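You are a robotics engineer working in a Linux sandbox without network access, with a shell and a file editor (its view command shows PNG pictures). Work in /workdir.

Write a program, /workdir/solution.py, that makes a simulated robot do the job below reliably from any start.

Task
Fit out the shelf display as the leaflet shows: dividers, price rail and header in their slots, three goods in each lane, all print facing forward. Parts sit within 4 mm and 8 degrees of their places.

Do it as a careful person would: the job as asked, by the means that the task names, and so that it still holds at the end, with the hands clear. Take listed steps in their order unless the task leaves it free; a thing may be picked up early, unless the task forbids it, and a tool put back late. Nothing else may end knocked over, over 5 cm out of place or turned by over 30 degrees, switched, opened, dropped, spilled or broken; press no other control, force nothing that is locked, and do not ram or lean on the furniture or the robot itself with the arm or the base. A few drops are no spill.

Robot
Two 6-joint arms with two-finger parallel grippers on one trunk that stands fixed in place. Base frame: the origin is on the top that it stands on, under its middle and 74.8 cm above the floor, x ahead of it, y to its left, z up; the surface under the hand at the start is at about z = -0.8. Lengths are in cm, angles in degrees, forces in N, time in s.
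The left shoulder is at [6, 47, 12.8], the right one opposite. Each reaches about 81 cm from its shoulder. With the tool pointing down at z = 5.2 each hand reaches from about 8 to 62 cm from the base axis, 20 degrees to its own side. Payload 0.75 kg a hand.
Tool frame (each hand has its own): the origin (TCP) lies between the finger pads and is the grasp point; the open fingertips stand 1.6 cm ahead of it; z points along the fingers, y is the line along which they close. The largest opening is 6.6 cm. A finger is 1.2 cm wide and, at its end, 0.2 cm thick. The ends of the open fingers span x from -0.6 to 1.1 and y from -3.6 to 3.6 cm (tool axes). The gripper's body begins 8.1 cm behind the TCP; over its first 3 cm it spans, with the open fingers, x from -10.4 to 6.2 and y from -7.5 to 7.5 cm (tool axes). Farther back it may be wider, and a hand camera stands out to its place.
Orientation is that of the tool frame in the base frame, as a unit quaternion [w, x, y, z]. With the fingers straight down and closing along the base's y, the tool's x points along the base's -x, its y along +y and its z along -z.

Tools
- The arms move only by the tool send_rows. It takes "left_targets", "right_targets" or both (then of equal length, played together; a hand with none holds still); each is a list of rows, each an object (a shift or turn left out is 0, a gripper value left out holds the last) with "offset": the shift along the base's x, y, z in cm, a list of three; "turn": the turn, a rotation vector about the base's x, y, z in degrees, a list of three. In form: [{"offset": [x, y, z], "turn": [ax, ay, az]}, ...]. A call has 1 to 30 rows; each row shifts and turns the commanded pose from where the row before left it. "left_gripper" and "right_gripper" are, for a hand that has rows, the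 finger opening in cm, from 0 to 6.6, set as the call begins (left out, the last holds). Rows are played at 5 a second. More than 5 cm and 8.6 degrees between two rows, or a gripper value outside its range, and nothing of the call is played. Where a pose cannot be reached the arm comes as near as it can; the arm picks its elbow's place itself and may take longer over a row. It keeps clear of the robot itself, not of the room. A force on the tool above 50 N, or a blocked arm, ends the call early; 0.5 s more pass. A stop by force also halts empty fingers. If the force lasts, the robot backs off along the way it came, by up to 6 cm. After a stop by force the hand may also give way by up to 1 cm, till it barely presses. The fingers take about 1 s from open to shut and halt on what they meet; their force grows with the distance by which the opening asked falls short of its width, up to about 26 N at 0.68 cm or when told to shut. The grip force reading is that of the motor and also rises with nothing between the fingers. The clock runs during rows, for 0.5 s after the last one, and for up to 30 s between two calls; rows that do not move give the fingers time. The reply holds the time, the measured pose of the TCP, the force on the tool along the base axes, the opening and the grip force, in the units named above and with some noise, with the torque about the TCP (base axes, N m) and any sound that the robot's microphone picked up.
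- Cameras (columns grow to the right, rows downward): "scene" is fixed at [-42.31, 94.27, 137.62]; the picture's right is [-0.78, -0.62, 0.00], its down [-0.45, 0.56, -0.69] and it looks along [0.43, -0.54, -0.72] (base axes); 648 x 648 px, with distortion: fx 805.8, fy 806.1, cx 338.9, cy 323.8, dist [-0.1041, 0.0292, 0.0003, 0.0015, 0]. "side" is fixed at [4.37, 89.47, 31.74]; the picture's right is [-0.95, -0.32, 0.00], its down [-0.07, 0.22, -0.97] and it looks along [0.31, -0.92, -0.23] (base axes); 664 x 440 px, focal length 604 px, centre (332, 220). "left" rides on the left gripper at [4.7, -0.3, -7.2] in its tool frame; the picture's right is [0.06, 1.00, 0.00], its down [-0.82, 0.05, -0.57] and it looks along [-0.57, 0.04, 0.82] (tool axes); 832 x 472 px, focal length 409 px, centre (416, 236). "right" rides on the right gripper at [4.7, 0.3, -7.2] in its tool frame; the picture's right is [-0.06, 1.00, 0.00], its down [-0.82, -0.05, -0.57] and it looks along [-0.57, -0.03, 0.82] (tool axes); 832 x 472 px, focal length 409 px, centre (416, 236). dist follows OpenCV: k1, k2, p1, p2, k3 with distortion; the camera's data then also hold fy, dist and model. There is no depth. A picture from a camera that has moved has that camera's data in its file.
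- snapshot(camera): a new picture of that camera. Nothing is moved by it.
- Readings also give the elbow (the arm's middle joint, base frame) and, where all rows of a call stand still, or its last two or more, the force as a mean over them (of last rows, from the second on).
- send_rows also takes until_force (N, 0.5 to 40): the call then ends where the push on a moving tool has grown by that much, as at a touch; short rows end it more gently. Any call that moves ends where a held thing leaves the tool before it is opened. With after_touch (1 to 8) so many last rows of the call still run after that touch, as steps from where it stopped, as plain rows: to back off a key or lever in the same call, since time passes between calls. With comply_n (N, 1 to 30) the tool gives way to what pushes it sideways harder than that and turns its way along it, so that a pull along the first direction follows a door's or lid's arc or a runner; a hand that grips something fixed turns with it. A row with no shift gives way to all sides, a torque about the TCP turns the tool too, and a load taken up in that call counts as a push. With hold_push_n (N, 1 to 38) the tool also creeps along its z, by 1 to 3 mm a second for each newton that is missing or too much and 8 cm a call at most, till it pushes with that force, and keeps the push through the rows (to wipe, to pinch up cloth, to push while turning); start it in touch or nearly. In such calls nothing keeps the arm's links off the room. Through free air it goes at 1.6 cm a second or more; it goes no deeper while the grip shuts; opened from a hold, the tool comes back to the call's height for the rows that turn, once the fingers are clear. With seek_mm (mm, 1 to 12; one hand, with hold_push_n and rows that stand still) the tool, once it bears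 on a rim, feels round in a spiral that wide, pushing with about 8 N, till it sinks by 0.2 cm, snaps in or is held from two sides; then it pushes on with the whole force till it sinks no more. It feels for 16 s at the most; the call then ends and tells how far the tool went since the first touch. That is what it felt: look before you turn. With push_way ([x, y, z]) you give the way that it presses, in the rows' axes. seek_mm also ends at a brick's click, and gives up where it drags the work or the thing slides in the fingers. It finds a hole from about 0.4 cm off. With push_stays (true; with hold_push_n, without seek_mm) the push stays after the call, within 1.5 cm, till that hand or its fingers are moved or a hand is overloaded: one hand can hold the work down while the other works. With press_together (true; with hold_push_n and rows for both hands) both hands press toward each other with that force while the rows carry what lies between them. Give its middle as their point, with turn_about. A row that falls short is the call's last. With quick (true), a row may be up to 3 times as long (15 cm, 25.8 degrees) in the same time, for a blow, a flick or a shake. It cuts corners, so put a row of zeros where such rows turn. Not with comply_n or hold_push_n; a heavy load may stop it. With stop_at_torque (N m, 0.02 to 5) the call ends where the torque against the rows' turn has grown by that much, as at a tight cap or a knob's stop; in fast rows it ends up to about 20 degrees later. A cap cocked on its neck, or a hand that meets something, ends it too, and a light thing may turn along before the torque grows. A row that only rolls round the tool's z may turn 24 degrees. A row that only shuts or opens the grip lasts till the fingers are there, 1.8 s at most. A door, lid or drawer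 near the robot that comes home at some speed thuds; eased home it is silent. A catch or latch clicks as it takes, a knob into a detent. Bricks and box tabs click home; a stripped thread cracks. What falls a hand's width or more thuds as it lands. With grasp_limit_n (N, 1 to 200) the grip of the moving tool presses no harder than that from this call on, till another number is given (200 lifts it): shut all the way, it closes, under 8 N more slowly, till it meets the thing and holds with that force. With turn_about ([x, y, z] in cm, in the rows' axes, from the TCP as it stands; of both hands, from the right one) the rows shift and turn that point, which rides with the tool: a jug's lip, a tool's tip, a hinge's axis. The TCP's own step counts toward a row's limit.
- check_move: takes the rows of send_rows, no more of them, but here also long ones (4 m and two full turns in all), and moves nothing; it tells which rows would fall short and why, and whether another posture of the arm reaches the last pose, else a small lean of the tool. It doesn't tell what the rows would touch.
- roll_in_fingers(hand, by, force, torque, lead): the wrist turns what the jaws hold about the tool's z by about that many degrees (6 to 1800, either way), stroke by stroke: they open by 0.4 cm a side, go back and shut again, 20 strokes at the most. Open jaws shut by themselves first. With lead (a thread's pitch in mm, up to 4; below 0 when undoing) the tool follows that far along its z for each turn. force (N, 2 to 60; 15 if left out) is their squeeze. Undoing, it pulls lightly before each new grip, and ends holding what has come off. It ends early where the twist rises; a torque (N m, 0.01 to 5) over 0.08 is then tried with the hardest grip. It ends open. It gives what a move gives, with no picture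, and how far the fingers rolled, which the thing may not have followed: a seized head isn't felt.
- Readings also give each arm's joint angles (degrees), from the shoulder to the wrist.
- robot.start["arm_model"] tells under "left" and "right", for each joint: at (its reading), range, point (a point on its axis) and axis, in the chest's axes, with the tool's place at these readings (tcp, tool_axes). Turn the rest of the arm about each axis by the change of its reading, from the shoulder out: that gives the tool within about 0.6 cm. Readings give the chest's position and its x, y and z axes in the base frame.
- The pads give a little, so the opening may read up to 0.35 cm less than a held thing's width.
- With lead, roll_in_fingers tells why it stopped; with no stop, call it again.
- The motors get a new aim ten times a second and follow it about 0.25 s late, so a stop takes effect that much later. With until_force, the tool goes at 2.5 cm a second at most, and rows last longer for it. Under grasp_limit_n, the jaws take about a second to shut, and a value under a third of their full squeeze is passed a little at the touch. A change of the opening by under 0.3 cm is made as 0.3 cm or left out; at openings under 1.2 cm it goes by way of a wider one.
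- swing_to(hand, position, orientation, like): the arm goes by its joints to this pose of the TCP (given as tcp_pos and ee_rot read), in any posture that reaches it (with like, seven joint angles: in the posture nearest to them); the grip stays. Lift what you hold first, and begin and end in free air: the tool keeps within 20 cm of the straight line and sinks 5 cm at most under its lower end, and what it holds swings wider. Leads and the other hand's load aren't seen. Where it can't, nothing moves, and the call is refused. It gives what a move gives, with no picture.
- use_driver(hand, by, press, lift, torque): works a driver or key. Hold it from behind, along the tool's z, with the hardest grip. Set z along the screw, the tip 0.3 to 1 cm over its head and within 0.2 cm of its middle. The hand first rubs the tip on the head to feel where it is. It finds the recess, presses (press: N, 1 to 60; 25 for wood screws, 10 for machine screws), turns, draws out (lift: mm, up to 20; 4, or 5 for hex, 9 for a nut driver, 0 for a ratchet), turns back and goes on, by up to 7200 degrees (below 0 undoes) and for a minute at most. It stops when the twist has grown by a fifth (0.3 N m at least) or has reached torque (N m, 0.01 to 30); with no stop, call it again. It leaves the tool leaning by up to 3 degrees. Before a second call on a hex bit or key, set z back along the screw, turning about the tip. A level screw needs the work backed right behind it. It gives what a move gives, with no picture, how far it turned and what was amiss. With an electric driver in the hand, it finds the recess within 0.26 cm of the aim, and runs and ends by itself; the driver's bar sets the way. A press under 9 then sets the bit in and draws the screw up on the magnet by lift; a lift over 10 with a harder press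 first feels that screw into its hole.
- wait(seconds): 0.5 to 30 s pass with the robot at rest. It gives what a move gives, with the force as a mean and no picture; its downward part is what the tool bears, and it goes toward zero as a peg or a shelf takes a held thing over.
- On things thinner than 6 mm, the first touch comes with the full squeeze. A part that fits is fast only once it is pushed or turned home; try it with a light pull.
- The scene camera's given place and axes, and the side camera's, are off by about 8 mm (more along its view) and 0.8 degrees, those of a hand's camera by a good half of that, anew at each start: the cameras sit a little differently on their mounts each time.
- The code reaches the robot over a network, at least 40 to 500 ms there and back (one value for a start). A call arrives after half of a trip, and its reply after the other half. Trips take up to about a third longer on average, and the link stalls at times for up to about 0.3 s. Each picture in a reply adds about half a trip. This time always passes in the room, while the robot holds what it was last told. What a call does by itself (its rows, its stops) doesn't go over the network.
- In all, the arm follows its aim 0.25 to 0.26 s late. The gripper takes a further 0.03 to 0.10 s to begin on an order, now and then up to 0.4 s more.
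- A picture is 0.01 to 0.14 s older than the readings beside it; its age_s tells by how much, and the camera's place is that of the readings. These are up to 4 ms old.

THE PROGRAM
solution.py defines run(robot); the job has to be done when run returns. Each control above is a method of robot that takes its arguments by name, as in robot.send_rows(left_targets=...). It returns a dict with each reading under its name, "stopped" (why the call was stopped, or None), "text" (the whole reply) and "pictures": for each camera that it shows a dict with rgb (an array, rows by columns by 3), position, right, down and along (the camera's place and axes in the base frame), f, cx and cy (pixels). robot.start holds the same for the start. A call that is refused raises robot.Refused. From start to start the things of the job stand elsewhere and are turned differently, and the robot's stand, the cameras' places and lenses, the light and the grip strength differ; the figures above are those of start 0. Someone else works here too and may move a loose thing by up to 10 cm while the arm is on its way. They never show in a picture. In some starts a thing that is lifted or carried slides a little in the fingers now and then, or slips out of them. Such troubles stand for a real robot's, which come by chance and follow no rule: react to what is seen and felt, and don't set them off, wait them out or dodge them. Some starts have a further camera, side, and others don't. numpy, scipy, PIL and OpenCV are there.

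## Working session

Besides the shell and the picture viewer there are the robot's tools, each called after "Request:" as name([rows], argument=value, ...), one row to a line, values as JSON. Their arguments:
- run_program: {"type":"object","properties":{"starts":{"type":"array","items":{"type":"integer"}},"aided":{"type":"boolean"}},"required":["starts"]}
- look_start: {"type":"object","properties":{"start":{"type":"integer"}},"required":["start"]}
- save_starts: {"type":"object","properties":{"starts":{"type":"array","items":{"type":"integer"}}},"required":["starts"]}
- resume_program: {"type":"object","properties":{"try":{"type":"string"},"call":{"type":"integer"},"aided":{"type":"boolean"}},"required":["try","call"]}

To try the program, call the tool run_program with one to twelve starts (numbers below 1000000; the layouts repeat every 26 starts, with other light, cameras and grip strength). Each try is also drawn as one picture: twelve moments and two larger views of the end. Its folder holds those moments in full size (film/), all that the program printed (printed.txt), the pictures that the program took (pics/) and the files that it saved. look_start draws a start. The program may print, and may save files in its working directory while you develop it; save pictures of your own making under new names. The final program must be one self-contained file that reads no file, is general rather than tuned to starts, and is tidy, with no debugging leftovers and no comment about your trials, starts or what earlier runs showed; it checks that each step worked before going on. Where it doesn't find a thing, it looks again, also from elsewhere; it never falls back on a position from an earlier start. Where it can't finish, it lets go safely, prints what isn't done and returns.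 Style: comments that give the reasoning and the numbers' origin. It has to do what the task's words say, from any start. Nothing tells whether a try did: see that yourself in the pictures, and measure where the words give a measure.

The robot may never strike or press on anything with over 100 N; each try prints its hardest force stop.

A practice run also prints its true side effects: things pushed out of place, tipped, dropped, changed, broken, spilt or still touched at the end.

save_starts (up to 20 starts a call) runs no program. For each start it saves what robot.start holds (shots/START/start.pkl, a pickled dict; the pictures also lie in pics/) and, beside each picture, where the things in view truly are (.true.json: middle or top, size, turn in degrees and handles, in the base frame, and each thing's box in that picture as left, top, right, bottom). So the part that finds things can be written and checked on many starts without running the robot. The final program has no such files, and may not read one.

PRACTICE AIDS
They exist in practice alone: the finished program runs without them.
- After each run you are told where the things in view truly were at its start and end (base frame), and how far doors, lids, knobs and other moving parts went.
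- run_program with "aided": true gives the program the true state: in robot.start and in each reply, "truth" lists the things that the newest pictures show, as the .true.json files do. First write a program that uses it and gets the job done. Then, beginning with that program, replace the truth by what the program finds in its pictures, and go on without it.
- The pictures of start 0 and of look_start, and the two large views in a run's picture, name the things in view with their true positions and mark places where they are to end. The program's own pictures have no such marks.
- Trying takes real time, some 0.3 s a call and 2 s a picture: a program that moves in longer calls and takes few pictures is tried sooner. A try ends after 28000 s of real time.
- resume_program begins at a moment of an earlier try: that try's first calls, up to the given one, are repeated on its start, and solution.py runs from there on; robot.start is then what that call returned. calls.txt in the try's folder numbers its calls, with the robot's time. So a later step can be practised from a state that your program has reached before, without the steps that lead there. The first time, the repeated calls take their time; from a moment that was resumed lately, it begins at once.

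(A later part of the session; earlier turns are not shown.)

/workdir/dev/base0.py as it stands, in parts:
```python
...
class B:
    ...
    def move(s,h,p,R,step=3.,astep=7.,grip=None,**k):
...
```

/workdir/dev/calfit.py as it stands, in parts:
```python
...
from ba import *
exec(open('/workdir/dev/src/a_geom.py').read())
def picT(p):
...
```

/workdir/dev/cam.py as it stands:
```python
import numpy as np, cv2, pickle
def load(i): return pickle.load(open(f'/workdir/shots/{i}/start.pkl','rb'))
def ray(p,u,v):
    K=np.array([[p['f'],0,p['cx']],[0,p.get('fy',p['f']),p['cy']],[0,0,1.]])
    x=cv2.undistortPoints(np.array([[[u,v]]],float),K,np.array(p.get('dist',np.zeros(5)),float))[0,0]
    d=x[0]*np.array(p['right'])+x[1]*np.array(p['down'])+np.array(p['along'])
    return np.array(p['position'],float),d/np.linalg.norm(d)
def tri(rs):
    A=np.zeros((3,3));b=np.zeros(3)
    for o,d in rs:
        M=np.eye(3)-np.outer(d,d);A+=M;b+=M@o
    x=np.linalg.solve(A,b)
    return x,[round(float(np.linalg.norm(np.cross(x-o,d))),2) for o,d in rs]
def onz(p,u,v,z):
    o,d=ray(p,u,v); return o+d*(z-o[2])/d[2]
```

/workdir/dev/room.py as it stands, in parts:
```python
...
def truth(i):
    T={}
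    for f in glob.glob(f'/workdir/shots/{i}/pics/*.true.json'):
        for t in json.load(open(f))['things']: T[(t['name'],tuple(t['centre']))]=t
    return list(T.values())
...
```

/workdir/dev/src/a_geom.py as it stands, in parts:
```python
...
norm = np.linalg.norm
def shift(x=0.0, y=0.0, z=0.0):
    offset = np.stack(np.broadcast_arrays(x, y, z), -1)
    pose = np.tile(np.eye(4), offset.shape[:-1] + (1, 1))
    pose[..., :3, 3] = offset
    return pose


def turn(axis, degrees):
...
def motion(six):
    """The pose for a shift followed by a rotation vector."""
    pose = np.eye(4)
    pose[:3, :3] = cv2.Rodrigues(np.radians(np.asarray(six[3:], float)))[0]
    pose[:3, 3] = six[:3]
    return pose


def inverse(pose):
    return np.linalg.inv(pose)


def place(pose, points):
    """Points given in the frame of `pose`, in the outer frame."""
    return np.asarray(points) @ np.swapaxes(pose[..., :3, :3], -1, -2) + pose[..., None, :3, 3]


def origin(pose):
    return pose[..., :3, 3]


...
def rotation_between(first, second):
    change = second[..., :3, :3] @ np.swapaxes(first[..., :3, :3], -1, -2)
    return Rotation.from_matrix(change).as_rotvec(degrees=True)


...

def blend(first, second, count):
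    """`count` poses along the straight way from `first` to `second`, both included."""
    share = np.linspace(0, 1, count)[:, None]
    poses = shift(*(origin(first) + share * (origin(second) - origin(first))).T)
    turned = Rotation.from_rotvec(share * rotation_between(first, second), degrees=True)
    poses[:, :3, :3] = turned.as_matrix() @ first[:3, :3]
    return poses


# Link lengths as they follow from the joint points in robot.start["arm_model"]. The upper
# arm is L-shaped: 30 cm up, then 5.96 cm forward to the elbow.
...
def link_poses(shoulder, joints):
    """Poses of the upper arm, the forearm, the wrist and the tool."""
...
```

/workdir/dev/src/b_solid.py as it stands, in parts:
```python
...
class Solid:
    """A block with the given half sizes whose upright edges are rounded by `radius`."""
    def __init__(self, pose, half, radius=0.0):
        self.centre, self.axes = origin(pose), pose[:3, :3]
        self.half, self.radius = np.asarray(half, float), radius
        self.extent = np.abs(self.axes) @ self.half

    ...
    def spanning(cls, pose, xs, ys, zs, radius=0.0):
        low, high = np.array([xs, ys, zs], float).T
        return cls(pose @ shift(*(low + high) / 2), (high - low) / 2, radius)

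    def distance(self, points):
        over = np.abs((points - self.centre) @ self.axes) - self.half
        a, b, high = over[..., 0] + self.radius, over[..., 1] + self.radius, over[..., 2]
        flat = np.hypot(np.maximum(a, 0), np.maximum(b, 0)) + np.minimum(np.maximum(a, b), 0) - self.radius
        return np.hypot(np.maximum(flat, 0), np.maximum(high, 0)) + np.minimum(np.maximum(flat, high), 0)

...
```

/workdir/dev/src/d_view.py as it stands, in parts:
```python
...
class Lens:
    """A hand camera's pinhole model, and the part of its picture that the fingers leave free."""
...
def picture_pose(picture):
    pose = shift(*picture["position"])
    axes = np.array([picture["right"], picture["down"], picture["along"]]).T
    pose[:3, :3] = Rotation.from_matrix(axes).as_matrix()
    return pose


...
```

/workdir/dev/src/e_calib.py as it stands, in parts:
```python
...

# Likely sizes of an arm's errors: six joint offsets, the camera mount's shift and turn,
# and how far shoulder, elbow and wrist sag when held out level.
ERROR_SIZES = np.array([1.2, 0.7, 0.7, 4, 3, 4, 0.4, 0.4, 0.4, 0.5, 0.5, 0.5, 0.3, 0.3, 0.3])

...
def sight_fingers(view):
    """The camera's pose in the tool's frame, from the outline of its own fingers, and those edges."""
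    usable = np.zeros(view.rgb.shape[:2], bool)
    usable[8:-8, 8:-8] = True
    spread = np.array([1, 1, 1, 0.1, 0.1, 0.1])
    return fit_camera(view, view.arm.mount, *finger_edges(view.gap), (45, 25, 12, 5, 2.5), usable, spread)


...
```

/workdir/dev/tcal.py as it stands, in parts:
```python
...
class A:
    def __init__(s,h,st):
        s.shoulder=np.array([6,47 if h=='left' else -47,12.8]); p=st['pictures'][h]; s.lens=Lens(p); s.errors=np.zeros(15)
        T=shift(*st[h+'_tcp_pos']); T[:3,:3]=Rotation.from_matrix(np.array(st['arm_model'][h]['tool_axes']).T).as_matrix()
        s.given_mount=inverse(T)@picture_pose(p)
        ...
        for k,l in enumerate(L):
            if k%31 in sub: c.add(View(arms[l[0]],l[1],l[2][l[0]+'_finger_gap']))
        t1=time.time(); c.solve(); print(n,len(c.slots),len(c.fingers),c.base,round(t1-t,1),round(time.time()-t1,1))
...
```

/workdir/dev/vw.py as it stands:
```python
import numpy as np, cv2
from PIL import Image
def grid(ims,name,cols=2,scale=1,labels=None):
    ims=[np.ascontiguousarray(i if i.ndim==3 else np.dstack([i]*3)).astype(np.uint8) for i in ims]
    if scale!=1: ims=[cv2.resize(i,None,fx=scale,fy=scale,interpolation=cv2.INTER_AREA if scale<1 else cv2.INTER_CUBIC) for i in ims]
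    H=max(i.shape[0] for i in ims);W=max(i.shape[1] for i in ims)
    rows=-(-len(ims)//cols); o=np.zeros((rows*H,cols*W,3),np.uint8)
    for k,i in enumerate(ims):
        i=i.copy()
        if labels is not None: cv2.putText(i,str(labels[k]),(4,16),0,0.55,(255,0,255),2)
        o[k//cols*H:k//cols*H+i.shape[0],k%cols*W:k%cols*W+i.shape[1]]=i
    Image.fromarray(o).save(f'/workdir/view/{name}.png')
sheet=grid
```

View /workdir/view/a.png

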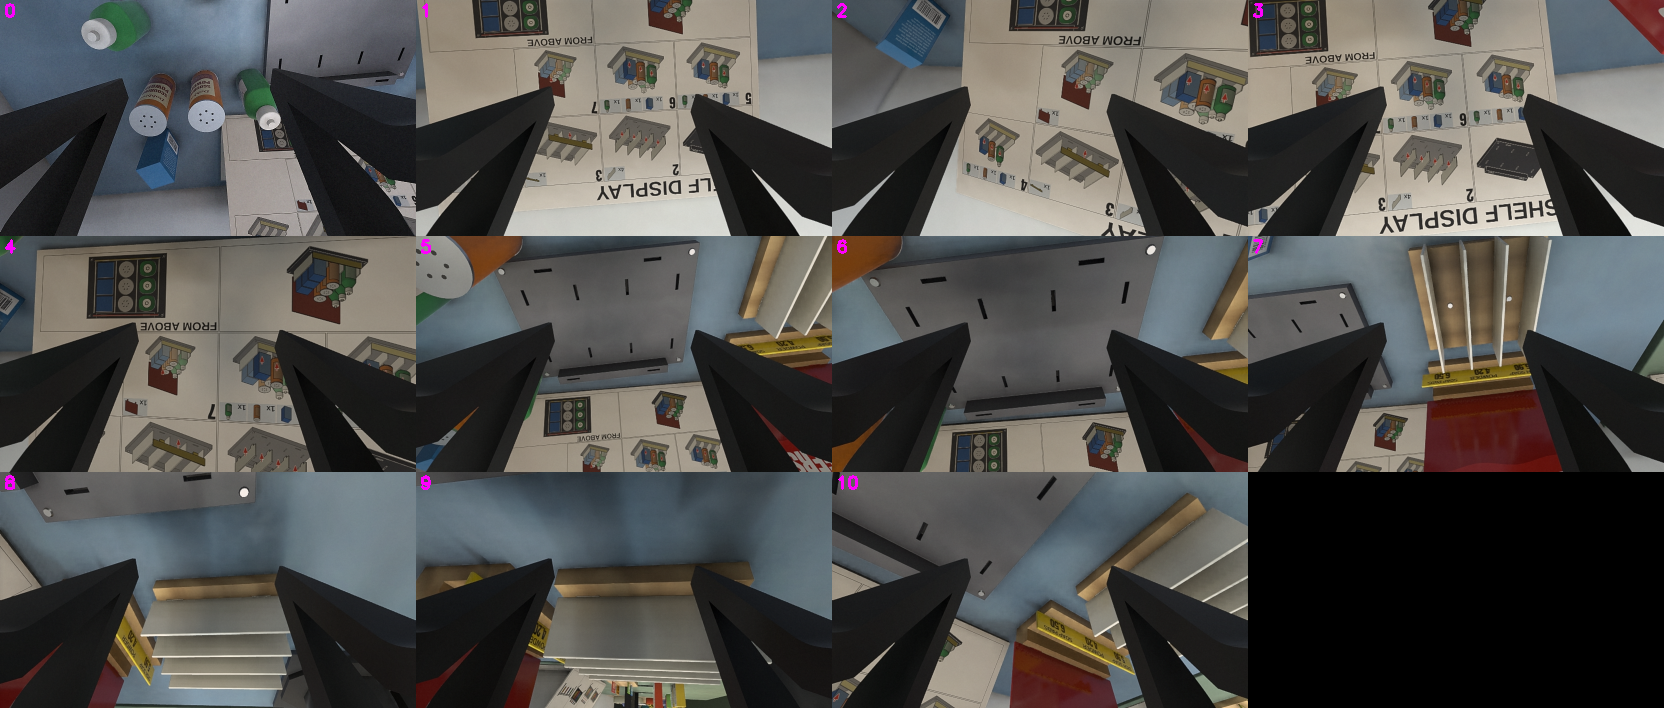

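```bash
cd /workdir/dev && python -c "
import pickle,cv2,numpy as np
from vw import sheet
from cam import load
L=pickle.load(open('/workdir/runs/005_start0/log.pkl','rb'))
im=L[4][1]['rgb'][20:180,160:350]
sheet([im[::-1,::-1]],'a',1,6)
ids=[i for i in range(26) if i!=12]
sheet([load(i)['pictures']['left']['rgb'][::-1,::-1] for i in ids],'b',5,0.45,labels=ids)
"
```

```text
(no output)
```

View /workdir/view/a.png

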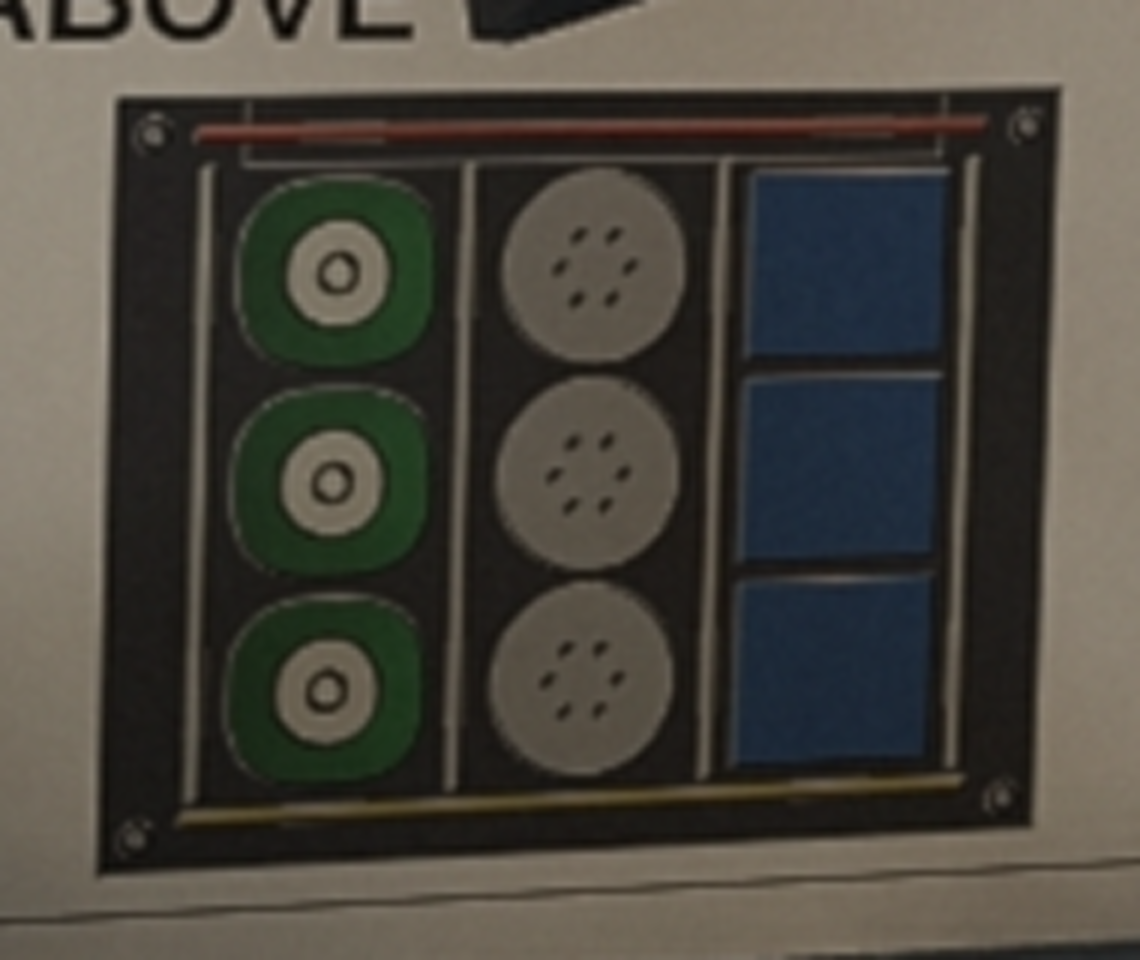

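View /workdir/view/b.png

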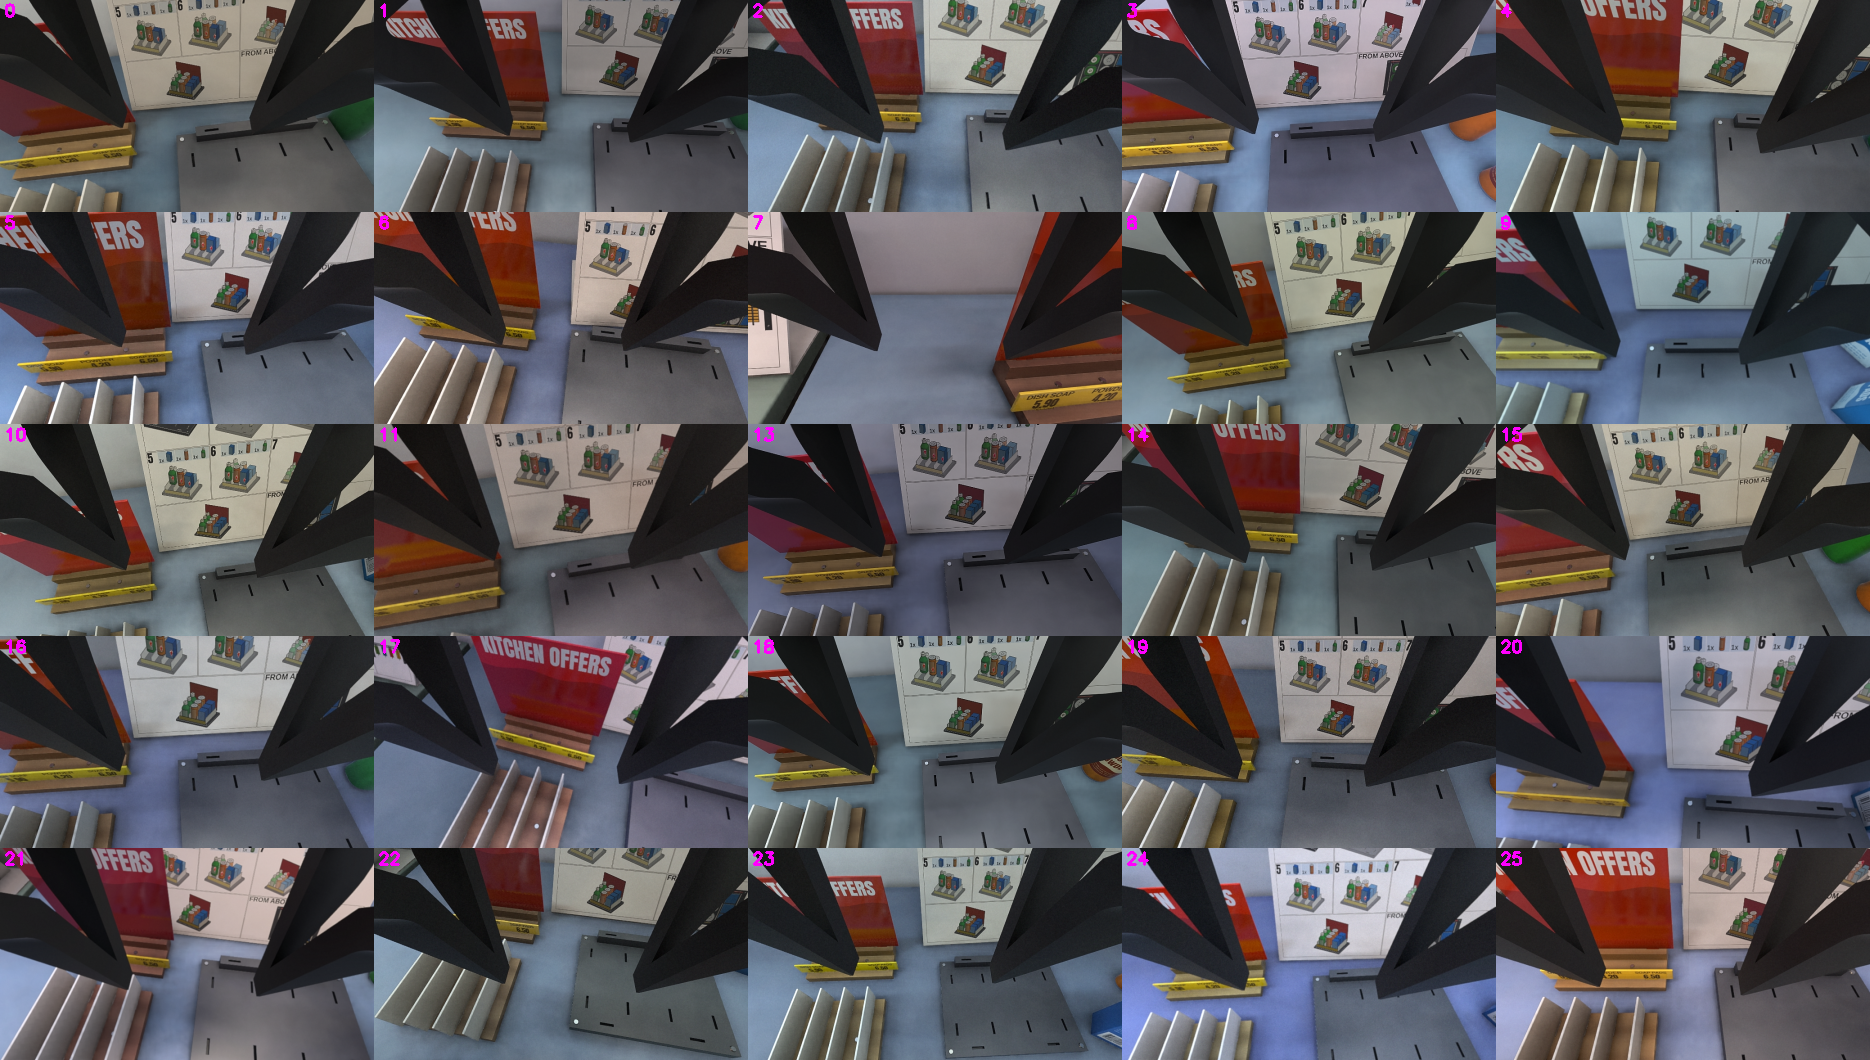

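```bash
cd /workdir/dev && python -c "
import cv2,numpy as np
np.set_printoptions(suppress=True,precision=2)
H=cv2.getPerspectiveTransform(np.float32([(119,98),(1061,87),(1029,825),(98,876)]),np.float32([(9.4,12.2),(9.4,-12.2),(-9.4,-12.2),(-9.4,12.2)]))
p=np.float32([(338,272),(332,482),(326,691),(594,266),(588,472),(581,679),(847,264),(841,467),(832,670),(590,129),(572,798),(207,165),(191,803),(974,156),(950,770),(287,272),(389,271),(238,272),(434,271),(338,176),(338,368),(501,266),(686,266),(560,268),(629,266),(196,134),(985,123),(753,172),(947,172),(748,357)])
print(cv2.perspectiveTransform(p[None],H)[0])
"
```

```text
[[  5.12   6.62]
 [  0.     6.61]
 [ -5.13   6.6 ]
 [  5.14   0.06]
 [  0.04   0.03]
 [ -5.12   0.02]
 [  5.05  -6.61]
 [ -0.05  -6.66]
 [ -5.17  -6.64]
 [  8.51   0.29]
 [ -8.09   0.15]
 [  7.77   9.98]
 [ -7.73   9.93]
 [  7.7   -9.91]
 [ -7.87  -9.96]
 [  5.15   7.9 ]
 [  5.12   5.33]
 [  5.18   9.13]
 [  5.1    4.18]
 [  7.45   6.7 ]
 [  2.79   6.55]
 [  5.18   2.47]
 [  5.09  -2.34]
 [  5.1    0.95]
 [  5.12  -0.85]
 [  8.52  10.28]
 [  8.52 -10.17]
 [  7.38  -4.01]
 [  7.31  -9.2 ]
 [  2.78  -4.07]]
```

```bash
cd /workdir && df -h . /tmp | cat; ls -la runs/009_start0 runs/009_start0/pics | head -40; cat runs/009_start0/calls.txt | head -8; cat runs/009_start0/pics/*.json | head -c 700; du -sh runs/*; free -m
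```

```text
Filesystem      Size  Used Avail Use% Mounted on
/dev/vda        252G  1.8G   80G   3% /
/dev/vda        252G  1.8G   80G   3% /
runs/009_start0:
total 7644
drwxr-xr-x  4 agent agent    4096 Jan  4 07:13 .
drwxr-xr-x 10 agent agent    4096 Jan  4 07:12 ..
-rw-r--r--  1 agent agent     755 Jan  1  1970 calls.txt
drwxr-xr-x  2 agent agent    4096 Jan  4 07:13 film
-rw-r--r--  1 agent agent 1022455 Jan  1  1970 film.png
-rw-r--r--  1 agent agent 6767751 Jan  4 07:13 log.pkl
-rw-r--r--  1 agent agent       5 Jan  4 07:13 log2.pkl
-rw-r--r--  1 agent agent    1268 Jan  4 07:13 out.txt
drwxr-xr-x  2 agent agent    4096 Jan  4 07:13 pics
-rw-r--r--  1 agent agent       0 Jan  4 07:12 printed.txt
-rw-r--r--  1 agent agent     937 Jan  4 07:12 solution.py

runs/009_start0/pics:
total 8696
drwxr-xr-x 2 agent agent   4096 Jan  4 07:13 .
drwxr-xr-x 4 agent agent   4096 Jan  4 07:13 ..
-rw-r--r-- 1 agent agent    193 Jan  1  1970 000_left.json
-rw-r--r-- 1 agent agent 487675 Jan  1  1970 000_left.png
-rw-r--r-- 1 agent agent    194 Jan  1  1970 000_right.json
-rw-r--r-- 1 agent agent 617376 Jan  1  1970 000_right.png
-rw-r--r-- 1 agent agent    276 Jan  1  1970 000_scene.json
-rw-r--r-- 1 agent agent 523447 Jan  1  1970 000_scene.png
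-rw-r--r-- 1 agent agent    194 Jan  1  1970 000_side.json
-rw-r--r-- 1 agent agent 395095 Jan  1  1970 000_side.png
-rw-r--r-- 1 agent agent    195 Jan  1  1970 008_right.json
-rw-r--r-- 1 agent agent 622581 Jan  1  1970 008_right.png
-rw-r--r-- 1 agent agent    194 Jan  1  1970 013_right.json
-rw-r--r-- 1 agent agent 612520 Jan  1  1970 013_right.png
-rw-r--r-- 1 agent agent    195 Jan  1  1970 018_right.json
-rw-r--r-- 1 agent agent 615496 Jan  1  1970 018_right.png
-rw-r--r-- 1 agent agent    194 Jan  1  1970 020_side.json
-rw-r--r-- 1 agent agent 393665 Jan  1  1970 020_side.png
-rw-r--r-- 1 agent agent    193 Jan  1  1970 025_right.json
-rw-r--r-- 1 agent agent 619268 Jan  1  1970 025_right.png
-rw-r--r-- 1 agent agent    194 Jan  1  1970 028_side.json
-rw-r--r-- 1 agent agent 393473 Jan  1  1970 028_side.png
-rw-r--r-- 1 agent agent    193 Jan  1  1970 033_right.json
-rw-r--r-- 1 agent agent 617348 Jan  1  1970 033_right.png
1 1.1 s send_rows
2 4.5 s send_rows
3 7.3 s send_rows
4 8.3 s send_rows
5 10.1 s wait
6 11.3 s wait
7 11.5 s snapshot
8 13.8 s send_rows
{"position": [29.04, 9.75, 28.47], "right": [-0.0527, 0.9985, 0.0177], "down": [0.8255, 0.0335, 0.5634], "along": [0.5619, 0.0443, -0.826], "f": 408.6, "cx": 416.0, "cy": 236.0, "age_s": 0.037}{"position": [22.37, -9.71, 34.1], "right": [0.0501, 0.9986, -0.018], "down": [0.824, -0.0312, 0.5657], "along": [0.5643, -0.0432, -0.8244], "f": 408.6, "cx": 416.0, "cy": 236.0, "age_s": 0.031}{"position": [-42.31, 94.27, 137.62], "right": [-0.7821, -0.6231, 0.0], "down": [-0.4498, 0.5646, -0.6921], "along": [0.4312, -0.5413, -0.7218], "f": 805.8, "cx": 338.9, "cy": 323.8, "fy": 806.1, "dist": [-0.1041, 0.0292, 0.0003, 0.0015, 0], "model": "radial", "age_s": 0.053}{"position": [4.37, 89.47, 31.74], "r548K	runs/002_start1
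748K	runs/004_start0
23M	runs/005_start0
71M	runs/006_start0
66M	runs/006_start5
5.1M	runs/007_start0
5.3M	runs/008_start0
19M	runs/009_start0
               total        used        free      shared  buff/cache   available
Mem:            3984         309        3391          13         503        3675
Swap:              0           0           0
```

```bash
cd /workdir/dev && cat > src/c_arm.py <<'EOF'


# ---------------------------------------------------------------------------
# The arms: their shape, their limits, and how to get soft joints with friction
# to where they are wanted.
# ---------------------------------------------------------------------------

WIDEST = 6.6
# Inside the joints' ranges, and away from the stretched elbow and the straight wrist.
JOINT_LOW = np.array([-172, -100, 26, -172, 12, -172])
JOINT_HIGH = np.array([172, 66, 172, 172, 123, 172])

# Blocks around the arm, measured in pictures from the other hand: link, x, y and z range.
ARM_BLOCKS = [(0, (-3, 3), (-4.5, 4.5), (0, 30)),              # upper arm
              (0, (-3, 9), (-5, 5), (27, 33)),                 # elbow
              (1, (-3, 3), (-3, 3), (2, 32)),                  # forearm
              (3, (-3.2, 3.2), (-3.2, 3.2), (-22, -13)),       # wrist
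              (3, (-11.7, 1.7), (-2.4, 2.4), (-13.7, -9.3)),   # motor and bracket
              (3, (-2.8, 2.6), (-7.5, 7.5), (-10, -7.5)),      # the fingers' runner
              (3, (2.5, 7), (-1.5, 1.5), (-9.8, -6.8))]        # camera
# Cross sections of a finger: z, its x range, and its y range counted from the pad.
FINGER_SECTIONS = np.array([(1.58, -0.15, 1.1, 0.0, 0.2), (-3.7, -2.2, 2.6, 0.3, 2.6), (-7.0, -2.3, 2.7, 0.3, 2.7)])


def finger_points():
    """Points along the long edges of the finger on the +y side."""
    sections = np.vstack([np.linspace(*FINGER_SECTIONS[:2], 8), np.linspace(*FINGER_SECTIONS[1:], 3)[1:]])
    return np.array([(x, y, z) for z, back, front, inner, outer in sections
                     for x, y in ((back, inner), (back, outer), ((back + front) / 2, outer), (front, outer), (front, inner))])


ARM_SOLIDS = [(link, Solid.spanning(np.eye(4), *ranges)) for link, *ranges in ARM_BLOCKS]
ARM_BALLS = [(link, solid.balls()) for link, solid in ARM_SOLIDS]
FINGER_BALLS = np.pad(finger_points(), ((0, 0), (0, 1)))


def joint_room(joints):
    """How many degrees the joints keep from their limits; below zero where they can't be had."""
    # With the hand rolled far round, its bracket meets the forearm before the wrist's own limit.
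    bracket = JOINT_HIGH[4] - 0.6 * (np.abs(joints[..., 5]) - 125) - joints[..., 4]
    room = np.minimum(np.minimum(joints - JOINT_LOW, JOINT_HIGH - joints).min(-1), bracket)
    return np.nan_to_num(room, nan=-90.0)


def eased(length, top_speed):
    """Shares of the way at which the rows end, with a gentle start and stop."""
    steps = np.arange(int(length / top_speed) + 3) + 1.0
    steps = np.minimum(np.minimum(steps, steps[::-1]), 3)
    return np.cumsum(steps) / steps.sum()


class Setback(Exception):
    """A step did not go as meant; the job looks again and goes on from what it finds."""


class Lag:
    """How far each joint's aim has to lead it: by its friction, plus a part that weight takes up.

    Both are tracked by a Kalman filter, from where the joints come to rest after each move.
    """

    def __init__(self):
        # Friction as it shows in the joints' readings when a move is reversed.
        self.values = np.array([[0.35, 0.85, 0.4, 0.2, 0.2, 0.45], np.zeros(6)]).T
        self.jitter = np.array([0.06, 0.08, 0.13, 0.2, 0.25, 0.25])
        self.doubt = np.array([np.diag([0.3 * friction, 0.5]) ** 2 for friction in self.values[:, 0]])

    def lead(self, push):
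        return self.values[:, 0] * push + self.values[:, 1]

    def unsettle(self, degrees):
        self.doubt += np.diag([0.3 * degrees, degrees]) ** 2 * np.array([0.2, 1, 1, 0.3, 0.5, 0.2])[:, None, None]

    def learn(self, push, short_by):
        terms = np.c_[push, np.ones(6)] * (np.abs(push[:, None]) > 0.9)
        spread = np.einsum("jab,jb->ja", self.doubt, terms)
        gain = spread / ((terms * spread).sum(1) + self.jitter**2)[:, None]
        self.values += gain * np.clip(short_by, -1, 1)[:, None]
        self.doubt -= gain[:, :, None] * spread[:, None]


class Link:
    """The robot together with its newest readings, which hold for both arms."""

    def __init__(self, robot):
        self.robot, self.reading = robot, robot.start

    def call(self, name, **arguments):
        try:
            self.reading = getattr(self.robot, name)(**arguments)
        except self.robot.Refused as refusal:
            raise Setback(f"the robot refused {name}: {refusal}") from refusal


class Arm:
    def __init__(self, link, side):
        self.link, self.side = link, side
        self.shoulder = np.array([6, 47 if side == "left" else -47, 12.8])
        start = link.robot.start
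        self.lens = Lens(start["pictures"][side])
        self.aim = shift(*self.read("tcp_pos"))  # the robot's commanded pose, in its own terms
        self.aim[:3, :3] = Rotation.from_matrix(np.transpose(start["arm_model"][side]["tool_axes"])).as_matrix()
        self.given_mount = inverse(self.aim) @ picture_pose(start["pictures"][side])
        self.errors = np.zeros(12)  # six joint offsets, then the camera mount's shift and turn
        self.lag = Lag()
        self.load, self.hold = None, None  # what it holds, and that thing's pose in the tool's frame

    def read(self, name):
        return self.link.reading[f"{self.side}_{name}"]

    @property
    def read_tool(self):
        pose = shift(*self.read("tcp_pos"))
        pose[:3, :3] = Rotation.from_quat(np.roll(self.read("ee_rot"), -1)).as_matrix()
        return pose

    @property
    def joints(self):
        # The tool's pose is given to more digits than the joint angles are.
        return self.joints_for(self.read_tool) + self.errors[:6]

    @property
    def tool(self):
        return self.tool_at(self.joints)

    @property
    def gap(self):
        return self.read("finger_gap")

    @property
    def mount(self):
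        return self.given_mount @ motion(self.errors[6:])

    def joints_for(self, tool):
        return joints_for(self.shoulder, tool)

    def tool_at(self, joints):
        return link_poses(self.shoulder, joints)[3]

    def camera_at(self, read_joints, errors):
        return self.tool_at(read_joints + errors[:6]) @ self.given_mount @ motion(errors[6:])

    def balls(self, joints, gap, load=None):
        """Centres and radii of the balls around the arm, and around a load given in tool axes."""
        links = link_poses(self.shoulder, joints)
        finger = FINGER_BALLS + [0, gap / 2, 0, 0]
        groups = ARM_BALLS + [(3, finger), (3, finger * [1, -1, 1, 1])] + ([] if load is None else [(3, load)])
        centres = np.concatenate([place(links[link], balls[:, :3]) for link, balls in groups], -2)
        return centres, np.concatenate([balls[:, 3] for _, balls in groups])

    def solids(self, joints=None, gap=None):
        links = link_poses(self.shoulder, self.joints if joints is None else joints)
        solids = [solid.moved(links[link]) for link, solid in ARM_SOLIDS]
        pad = (self.gap if gap is None else gap) / 2
        sections = np.vstack([np.linspace(*FINGER_SECTIONS[:2], 4), FINGER_SECTIONS[2]])
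        for side, (thin, (z, back, front, _, outer)) in itertools.product((1, -1), zip(sections, sections[1:])):
            solids.append(Solid.spanning(links[3], (back, front), sorted((side * pad, side * (pad + outer))), (z, thin[0])))
        return solids

    def send(self, aims, gap=None, **options):
        """Play rows that take the robot's commanded pose through `aims`."""
        rows = [{"offset": (origin(after) - origin(before)).tolist(), "turn": rotation_between(before, after).tolist()}
                for before, after in zip([self.aim, *aims], aims)]
        if gap is not None:
            options[f"{self.side}_gripper"] = float(np.clip(gap, 0, WIDEST))
        for first in range(0, len(rows), 30):
            self.link.call("send_rows", **{f"{self.side}_targets": rows[first:first + 30]}, **options)
            self.aim = aims[:first + 30][-1]
            # After a stop, or rows that fell short, the robot counts on from where the tool is.
            if self.link.reading["stopped"] or norm(origin(self.aim) - self.read("tcp_pos")) > 7:
                self.aim = self.read_tool
                raise Setback(f"the {self.side} arm was stopped: {self.link.reading['stopped']}")

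    def play(self, path, free=True):
        """Take the joints through `path`, a row each; `free` says that nothing will be touched."""
        if joint_room(path).min() < min(joint_room(self.joints), 0) - 2:
            raise Setback(f"the {self.side} arm cannot reach that far")
        steps = np.diff(np.vstack([self.joints, path]), axis=0)
        # A joint with next to nothing to do is left in the middle of its friction band.
        push = np.clip(steps * len(path) / self.lag.jitter, -1, 1)
        self.send(self.tool_at(path + self.lag.lead(push) - self.errors[:6]))
        self.lag.unsettle(0.02 + 0.01 * norm(steps.sum(0)[1:5]))
        if free:
            self.lag.learn(push[-1], path[-1] - self.joints)

    def sweep(self, joints, speed):
        """Go straight in joint space, `speed` cm a row at most."""
        start = self.joints
        tools = self.tool_at(np.linspace(start, joints, 9))
        length = 8 * stride(tools[:-1], tools[1:]).max()
        self.play(start + eased(length, speed)[:, None] * (joints - start))

    def glide(self, tool, speed=1.0, free=True):
        """Take the tool along a straight line."""
        self.play(self.joints_for(blend(self.tool, tool, eased(stride(self.tool, tool), speed))), free)

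    def settle(self, tool, point=(0, 0, 0), within=0.1, tries=6):
        """Glide to `tool`, and mend what is left until `point`, which rides with it, is in place."""
        for _ in range(tries):
            miss = (place(self.tool, [point]) - place(tool, [point]))[0]
            if norm(miss * [1, 1, 0.6]) < within and norm(rotation_between(self.tool, tool)) < 0.4 + 3 * within:
                break
            self.glide(tool)

    def grip(self, gap, **options):
        self.send([self.aim], gap, **options)
EOF
python - <<'EOF'
import re
p='/workdir/dev/src/a_geom.py'; s=open(p).read()
old=s[s.index('def blend'):s.index('# Link lengths')]
new='''def blend(first, second, shares):
    """Poses at these shares of the straight way from `first` to `second`."""
    share = np.asarray(shares)[:, None]
    poses = shift(*(origin(first) + share * (origin(second) - origin(first))).T)
    turned = Rotation.from_rotvec(share * rotation_between(first, second), degrees=True)
    poses[:, :3, :3] = turned.as_matrix() @ first[:3, :3]
    return poses


def stride(first, second):
    """The size of a step in cm, a turn counted as a row's limits weigh it (5 cm to 8.6 degrees)."""
    return np.maximum(norm(origin(second) - origin(first), axis=-1),
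                      norm(rotation_between(first, second), axis=-1) * 5 / 8.6)


'''
open(p,'w').write(s.replace(old,new))
p='/workdir/dev/src/b_solid.py'; s=open(p).read()
s=s.replace('''        self.centre, self.axes = origin(pose), pose[:3, :3]
''','''        self.pose, self.centre, self.axes = pose, origin(pose), pose[:3, :3]
''')
s=s.replace('''    def distance(self, points):
''','''    def moved(self, pose):
        return Solid(pose @ self.pose, self.half, self.radius)

    def balls(self):
        """Overlapping balls, as rows of x, y, z and radius, that about fill the block."""
        thick = self.half.min()
        inner = self.half - thick
        counts = np.round(2 * inner / max(1.3 * thick, 2.0)).astype(int) + 1
        centres = np.stack(grid(*(np.linspace(-a, a, n) * (n > 1) for a, n in zip(inner, counts))), -1)
        return np.c_[place(self.pose, centres), np.full(len(centres), 1.15 * thick + 0.25)]

    def distance(self, points):
''')
open(p,'w').write(s)
p='/workdir/dev/src/e_calib.py'; s=open(p).read()
s=s.replace('''# Likely sizes of an arm's errors: six joint offsets, the camera mount's shift and turn,
# and how far shoulder, elbow and wrist sag when held out level.
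ERROR_SIZES = np.array([1.2, 0.7, 0.7, 4, 3, 4, 0.4, 0.4, 0.4, 0.5, 0.5, 0.5, 0.3, 0.3, 0.3])''','''# Likely sizes of an arm's errors: six joint offsets, then the camera mount's shift and turn.
ERROR_SIZES = np.array([1.2, 0.7, 0.7, 4, 3, 4, 0.4, 0.4, 0.4, 0.5, 0.5, 0.5])''').replace('[6:12]','[6:]')
open(p,'w').write(s)
EOF
python -c "
from cam import load
from vw import sheet
import json,glob
sheet([load(i)['pictures']['scene']['rgb'] for i in (7,17,22,11,6,21)],'a',3,labels=(7,17,22,11,6,21))
from room import truth
print([t for t in truth(7) if 'ticket' in t['name']])
"
```

```text
[{'name': 'red price ticket', 'centre': [16.4, 85.1, 2.6], 'size': [6.2, 0.3, 4.6], 'yaw': -76.0, 'tilt': 0, 'foot_top_z': [0.3, 4.8]}]
```

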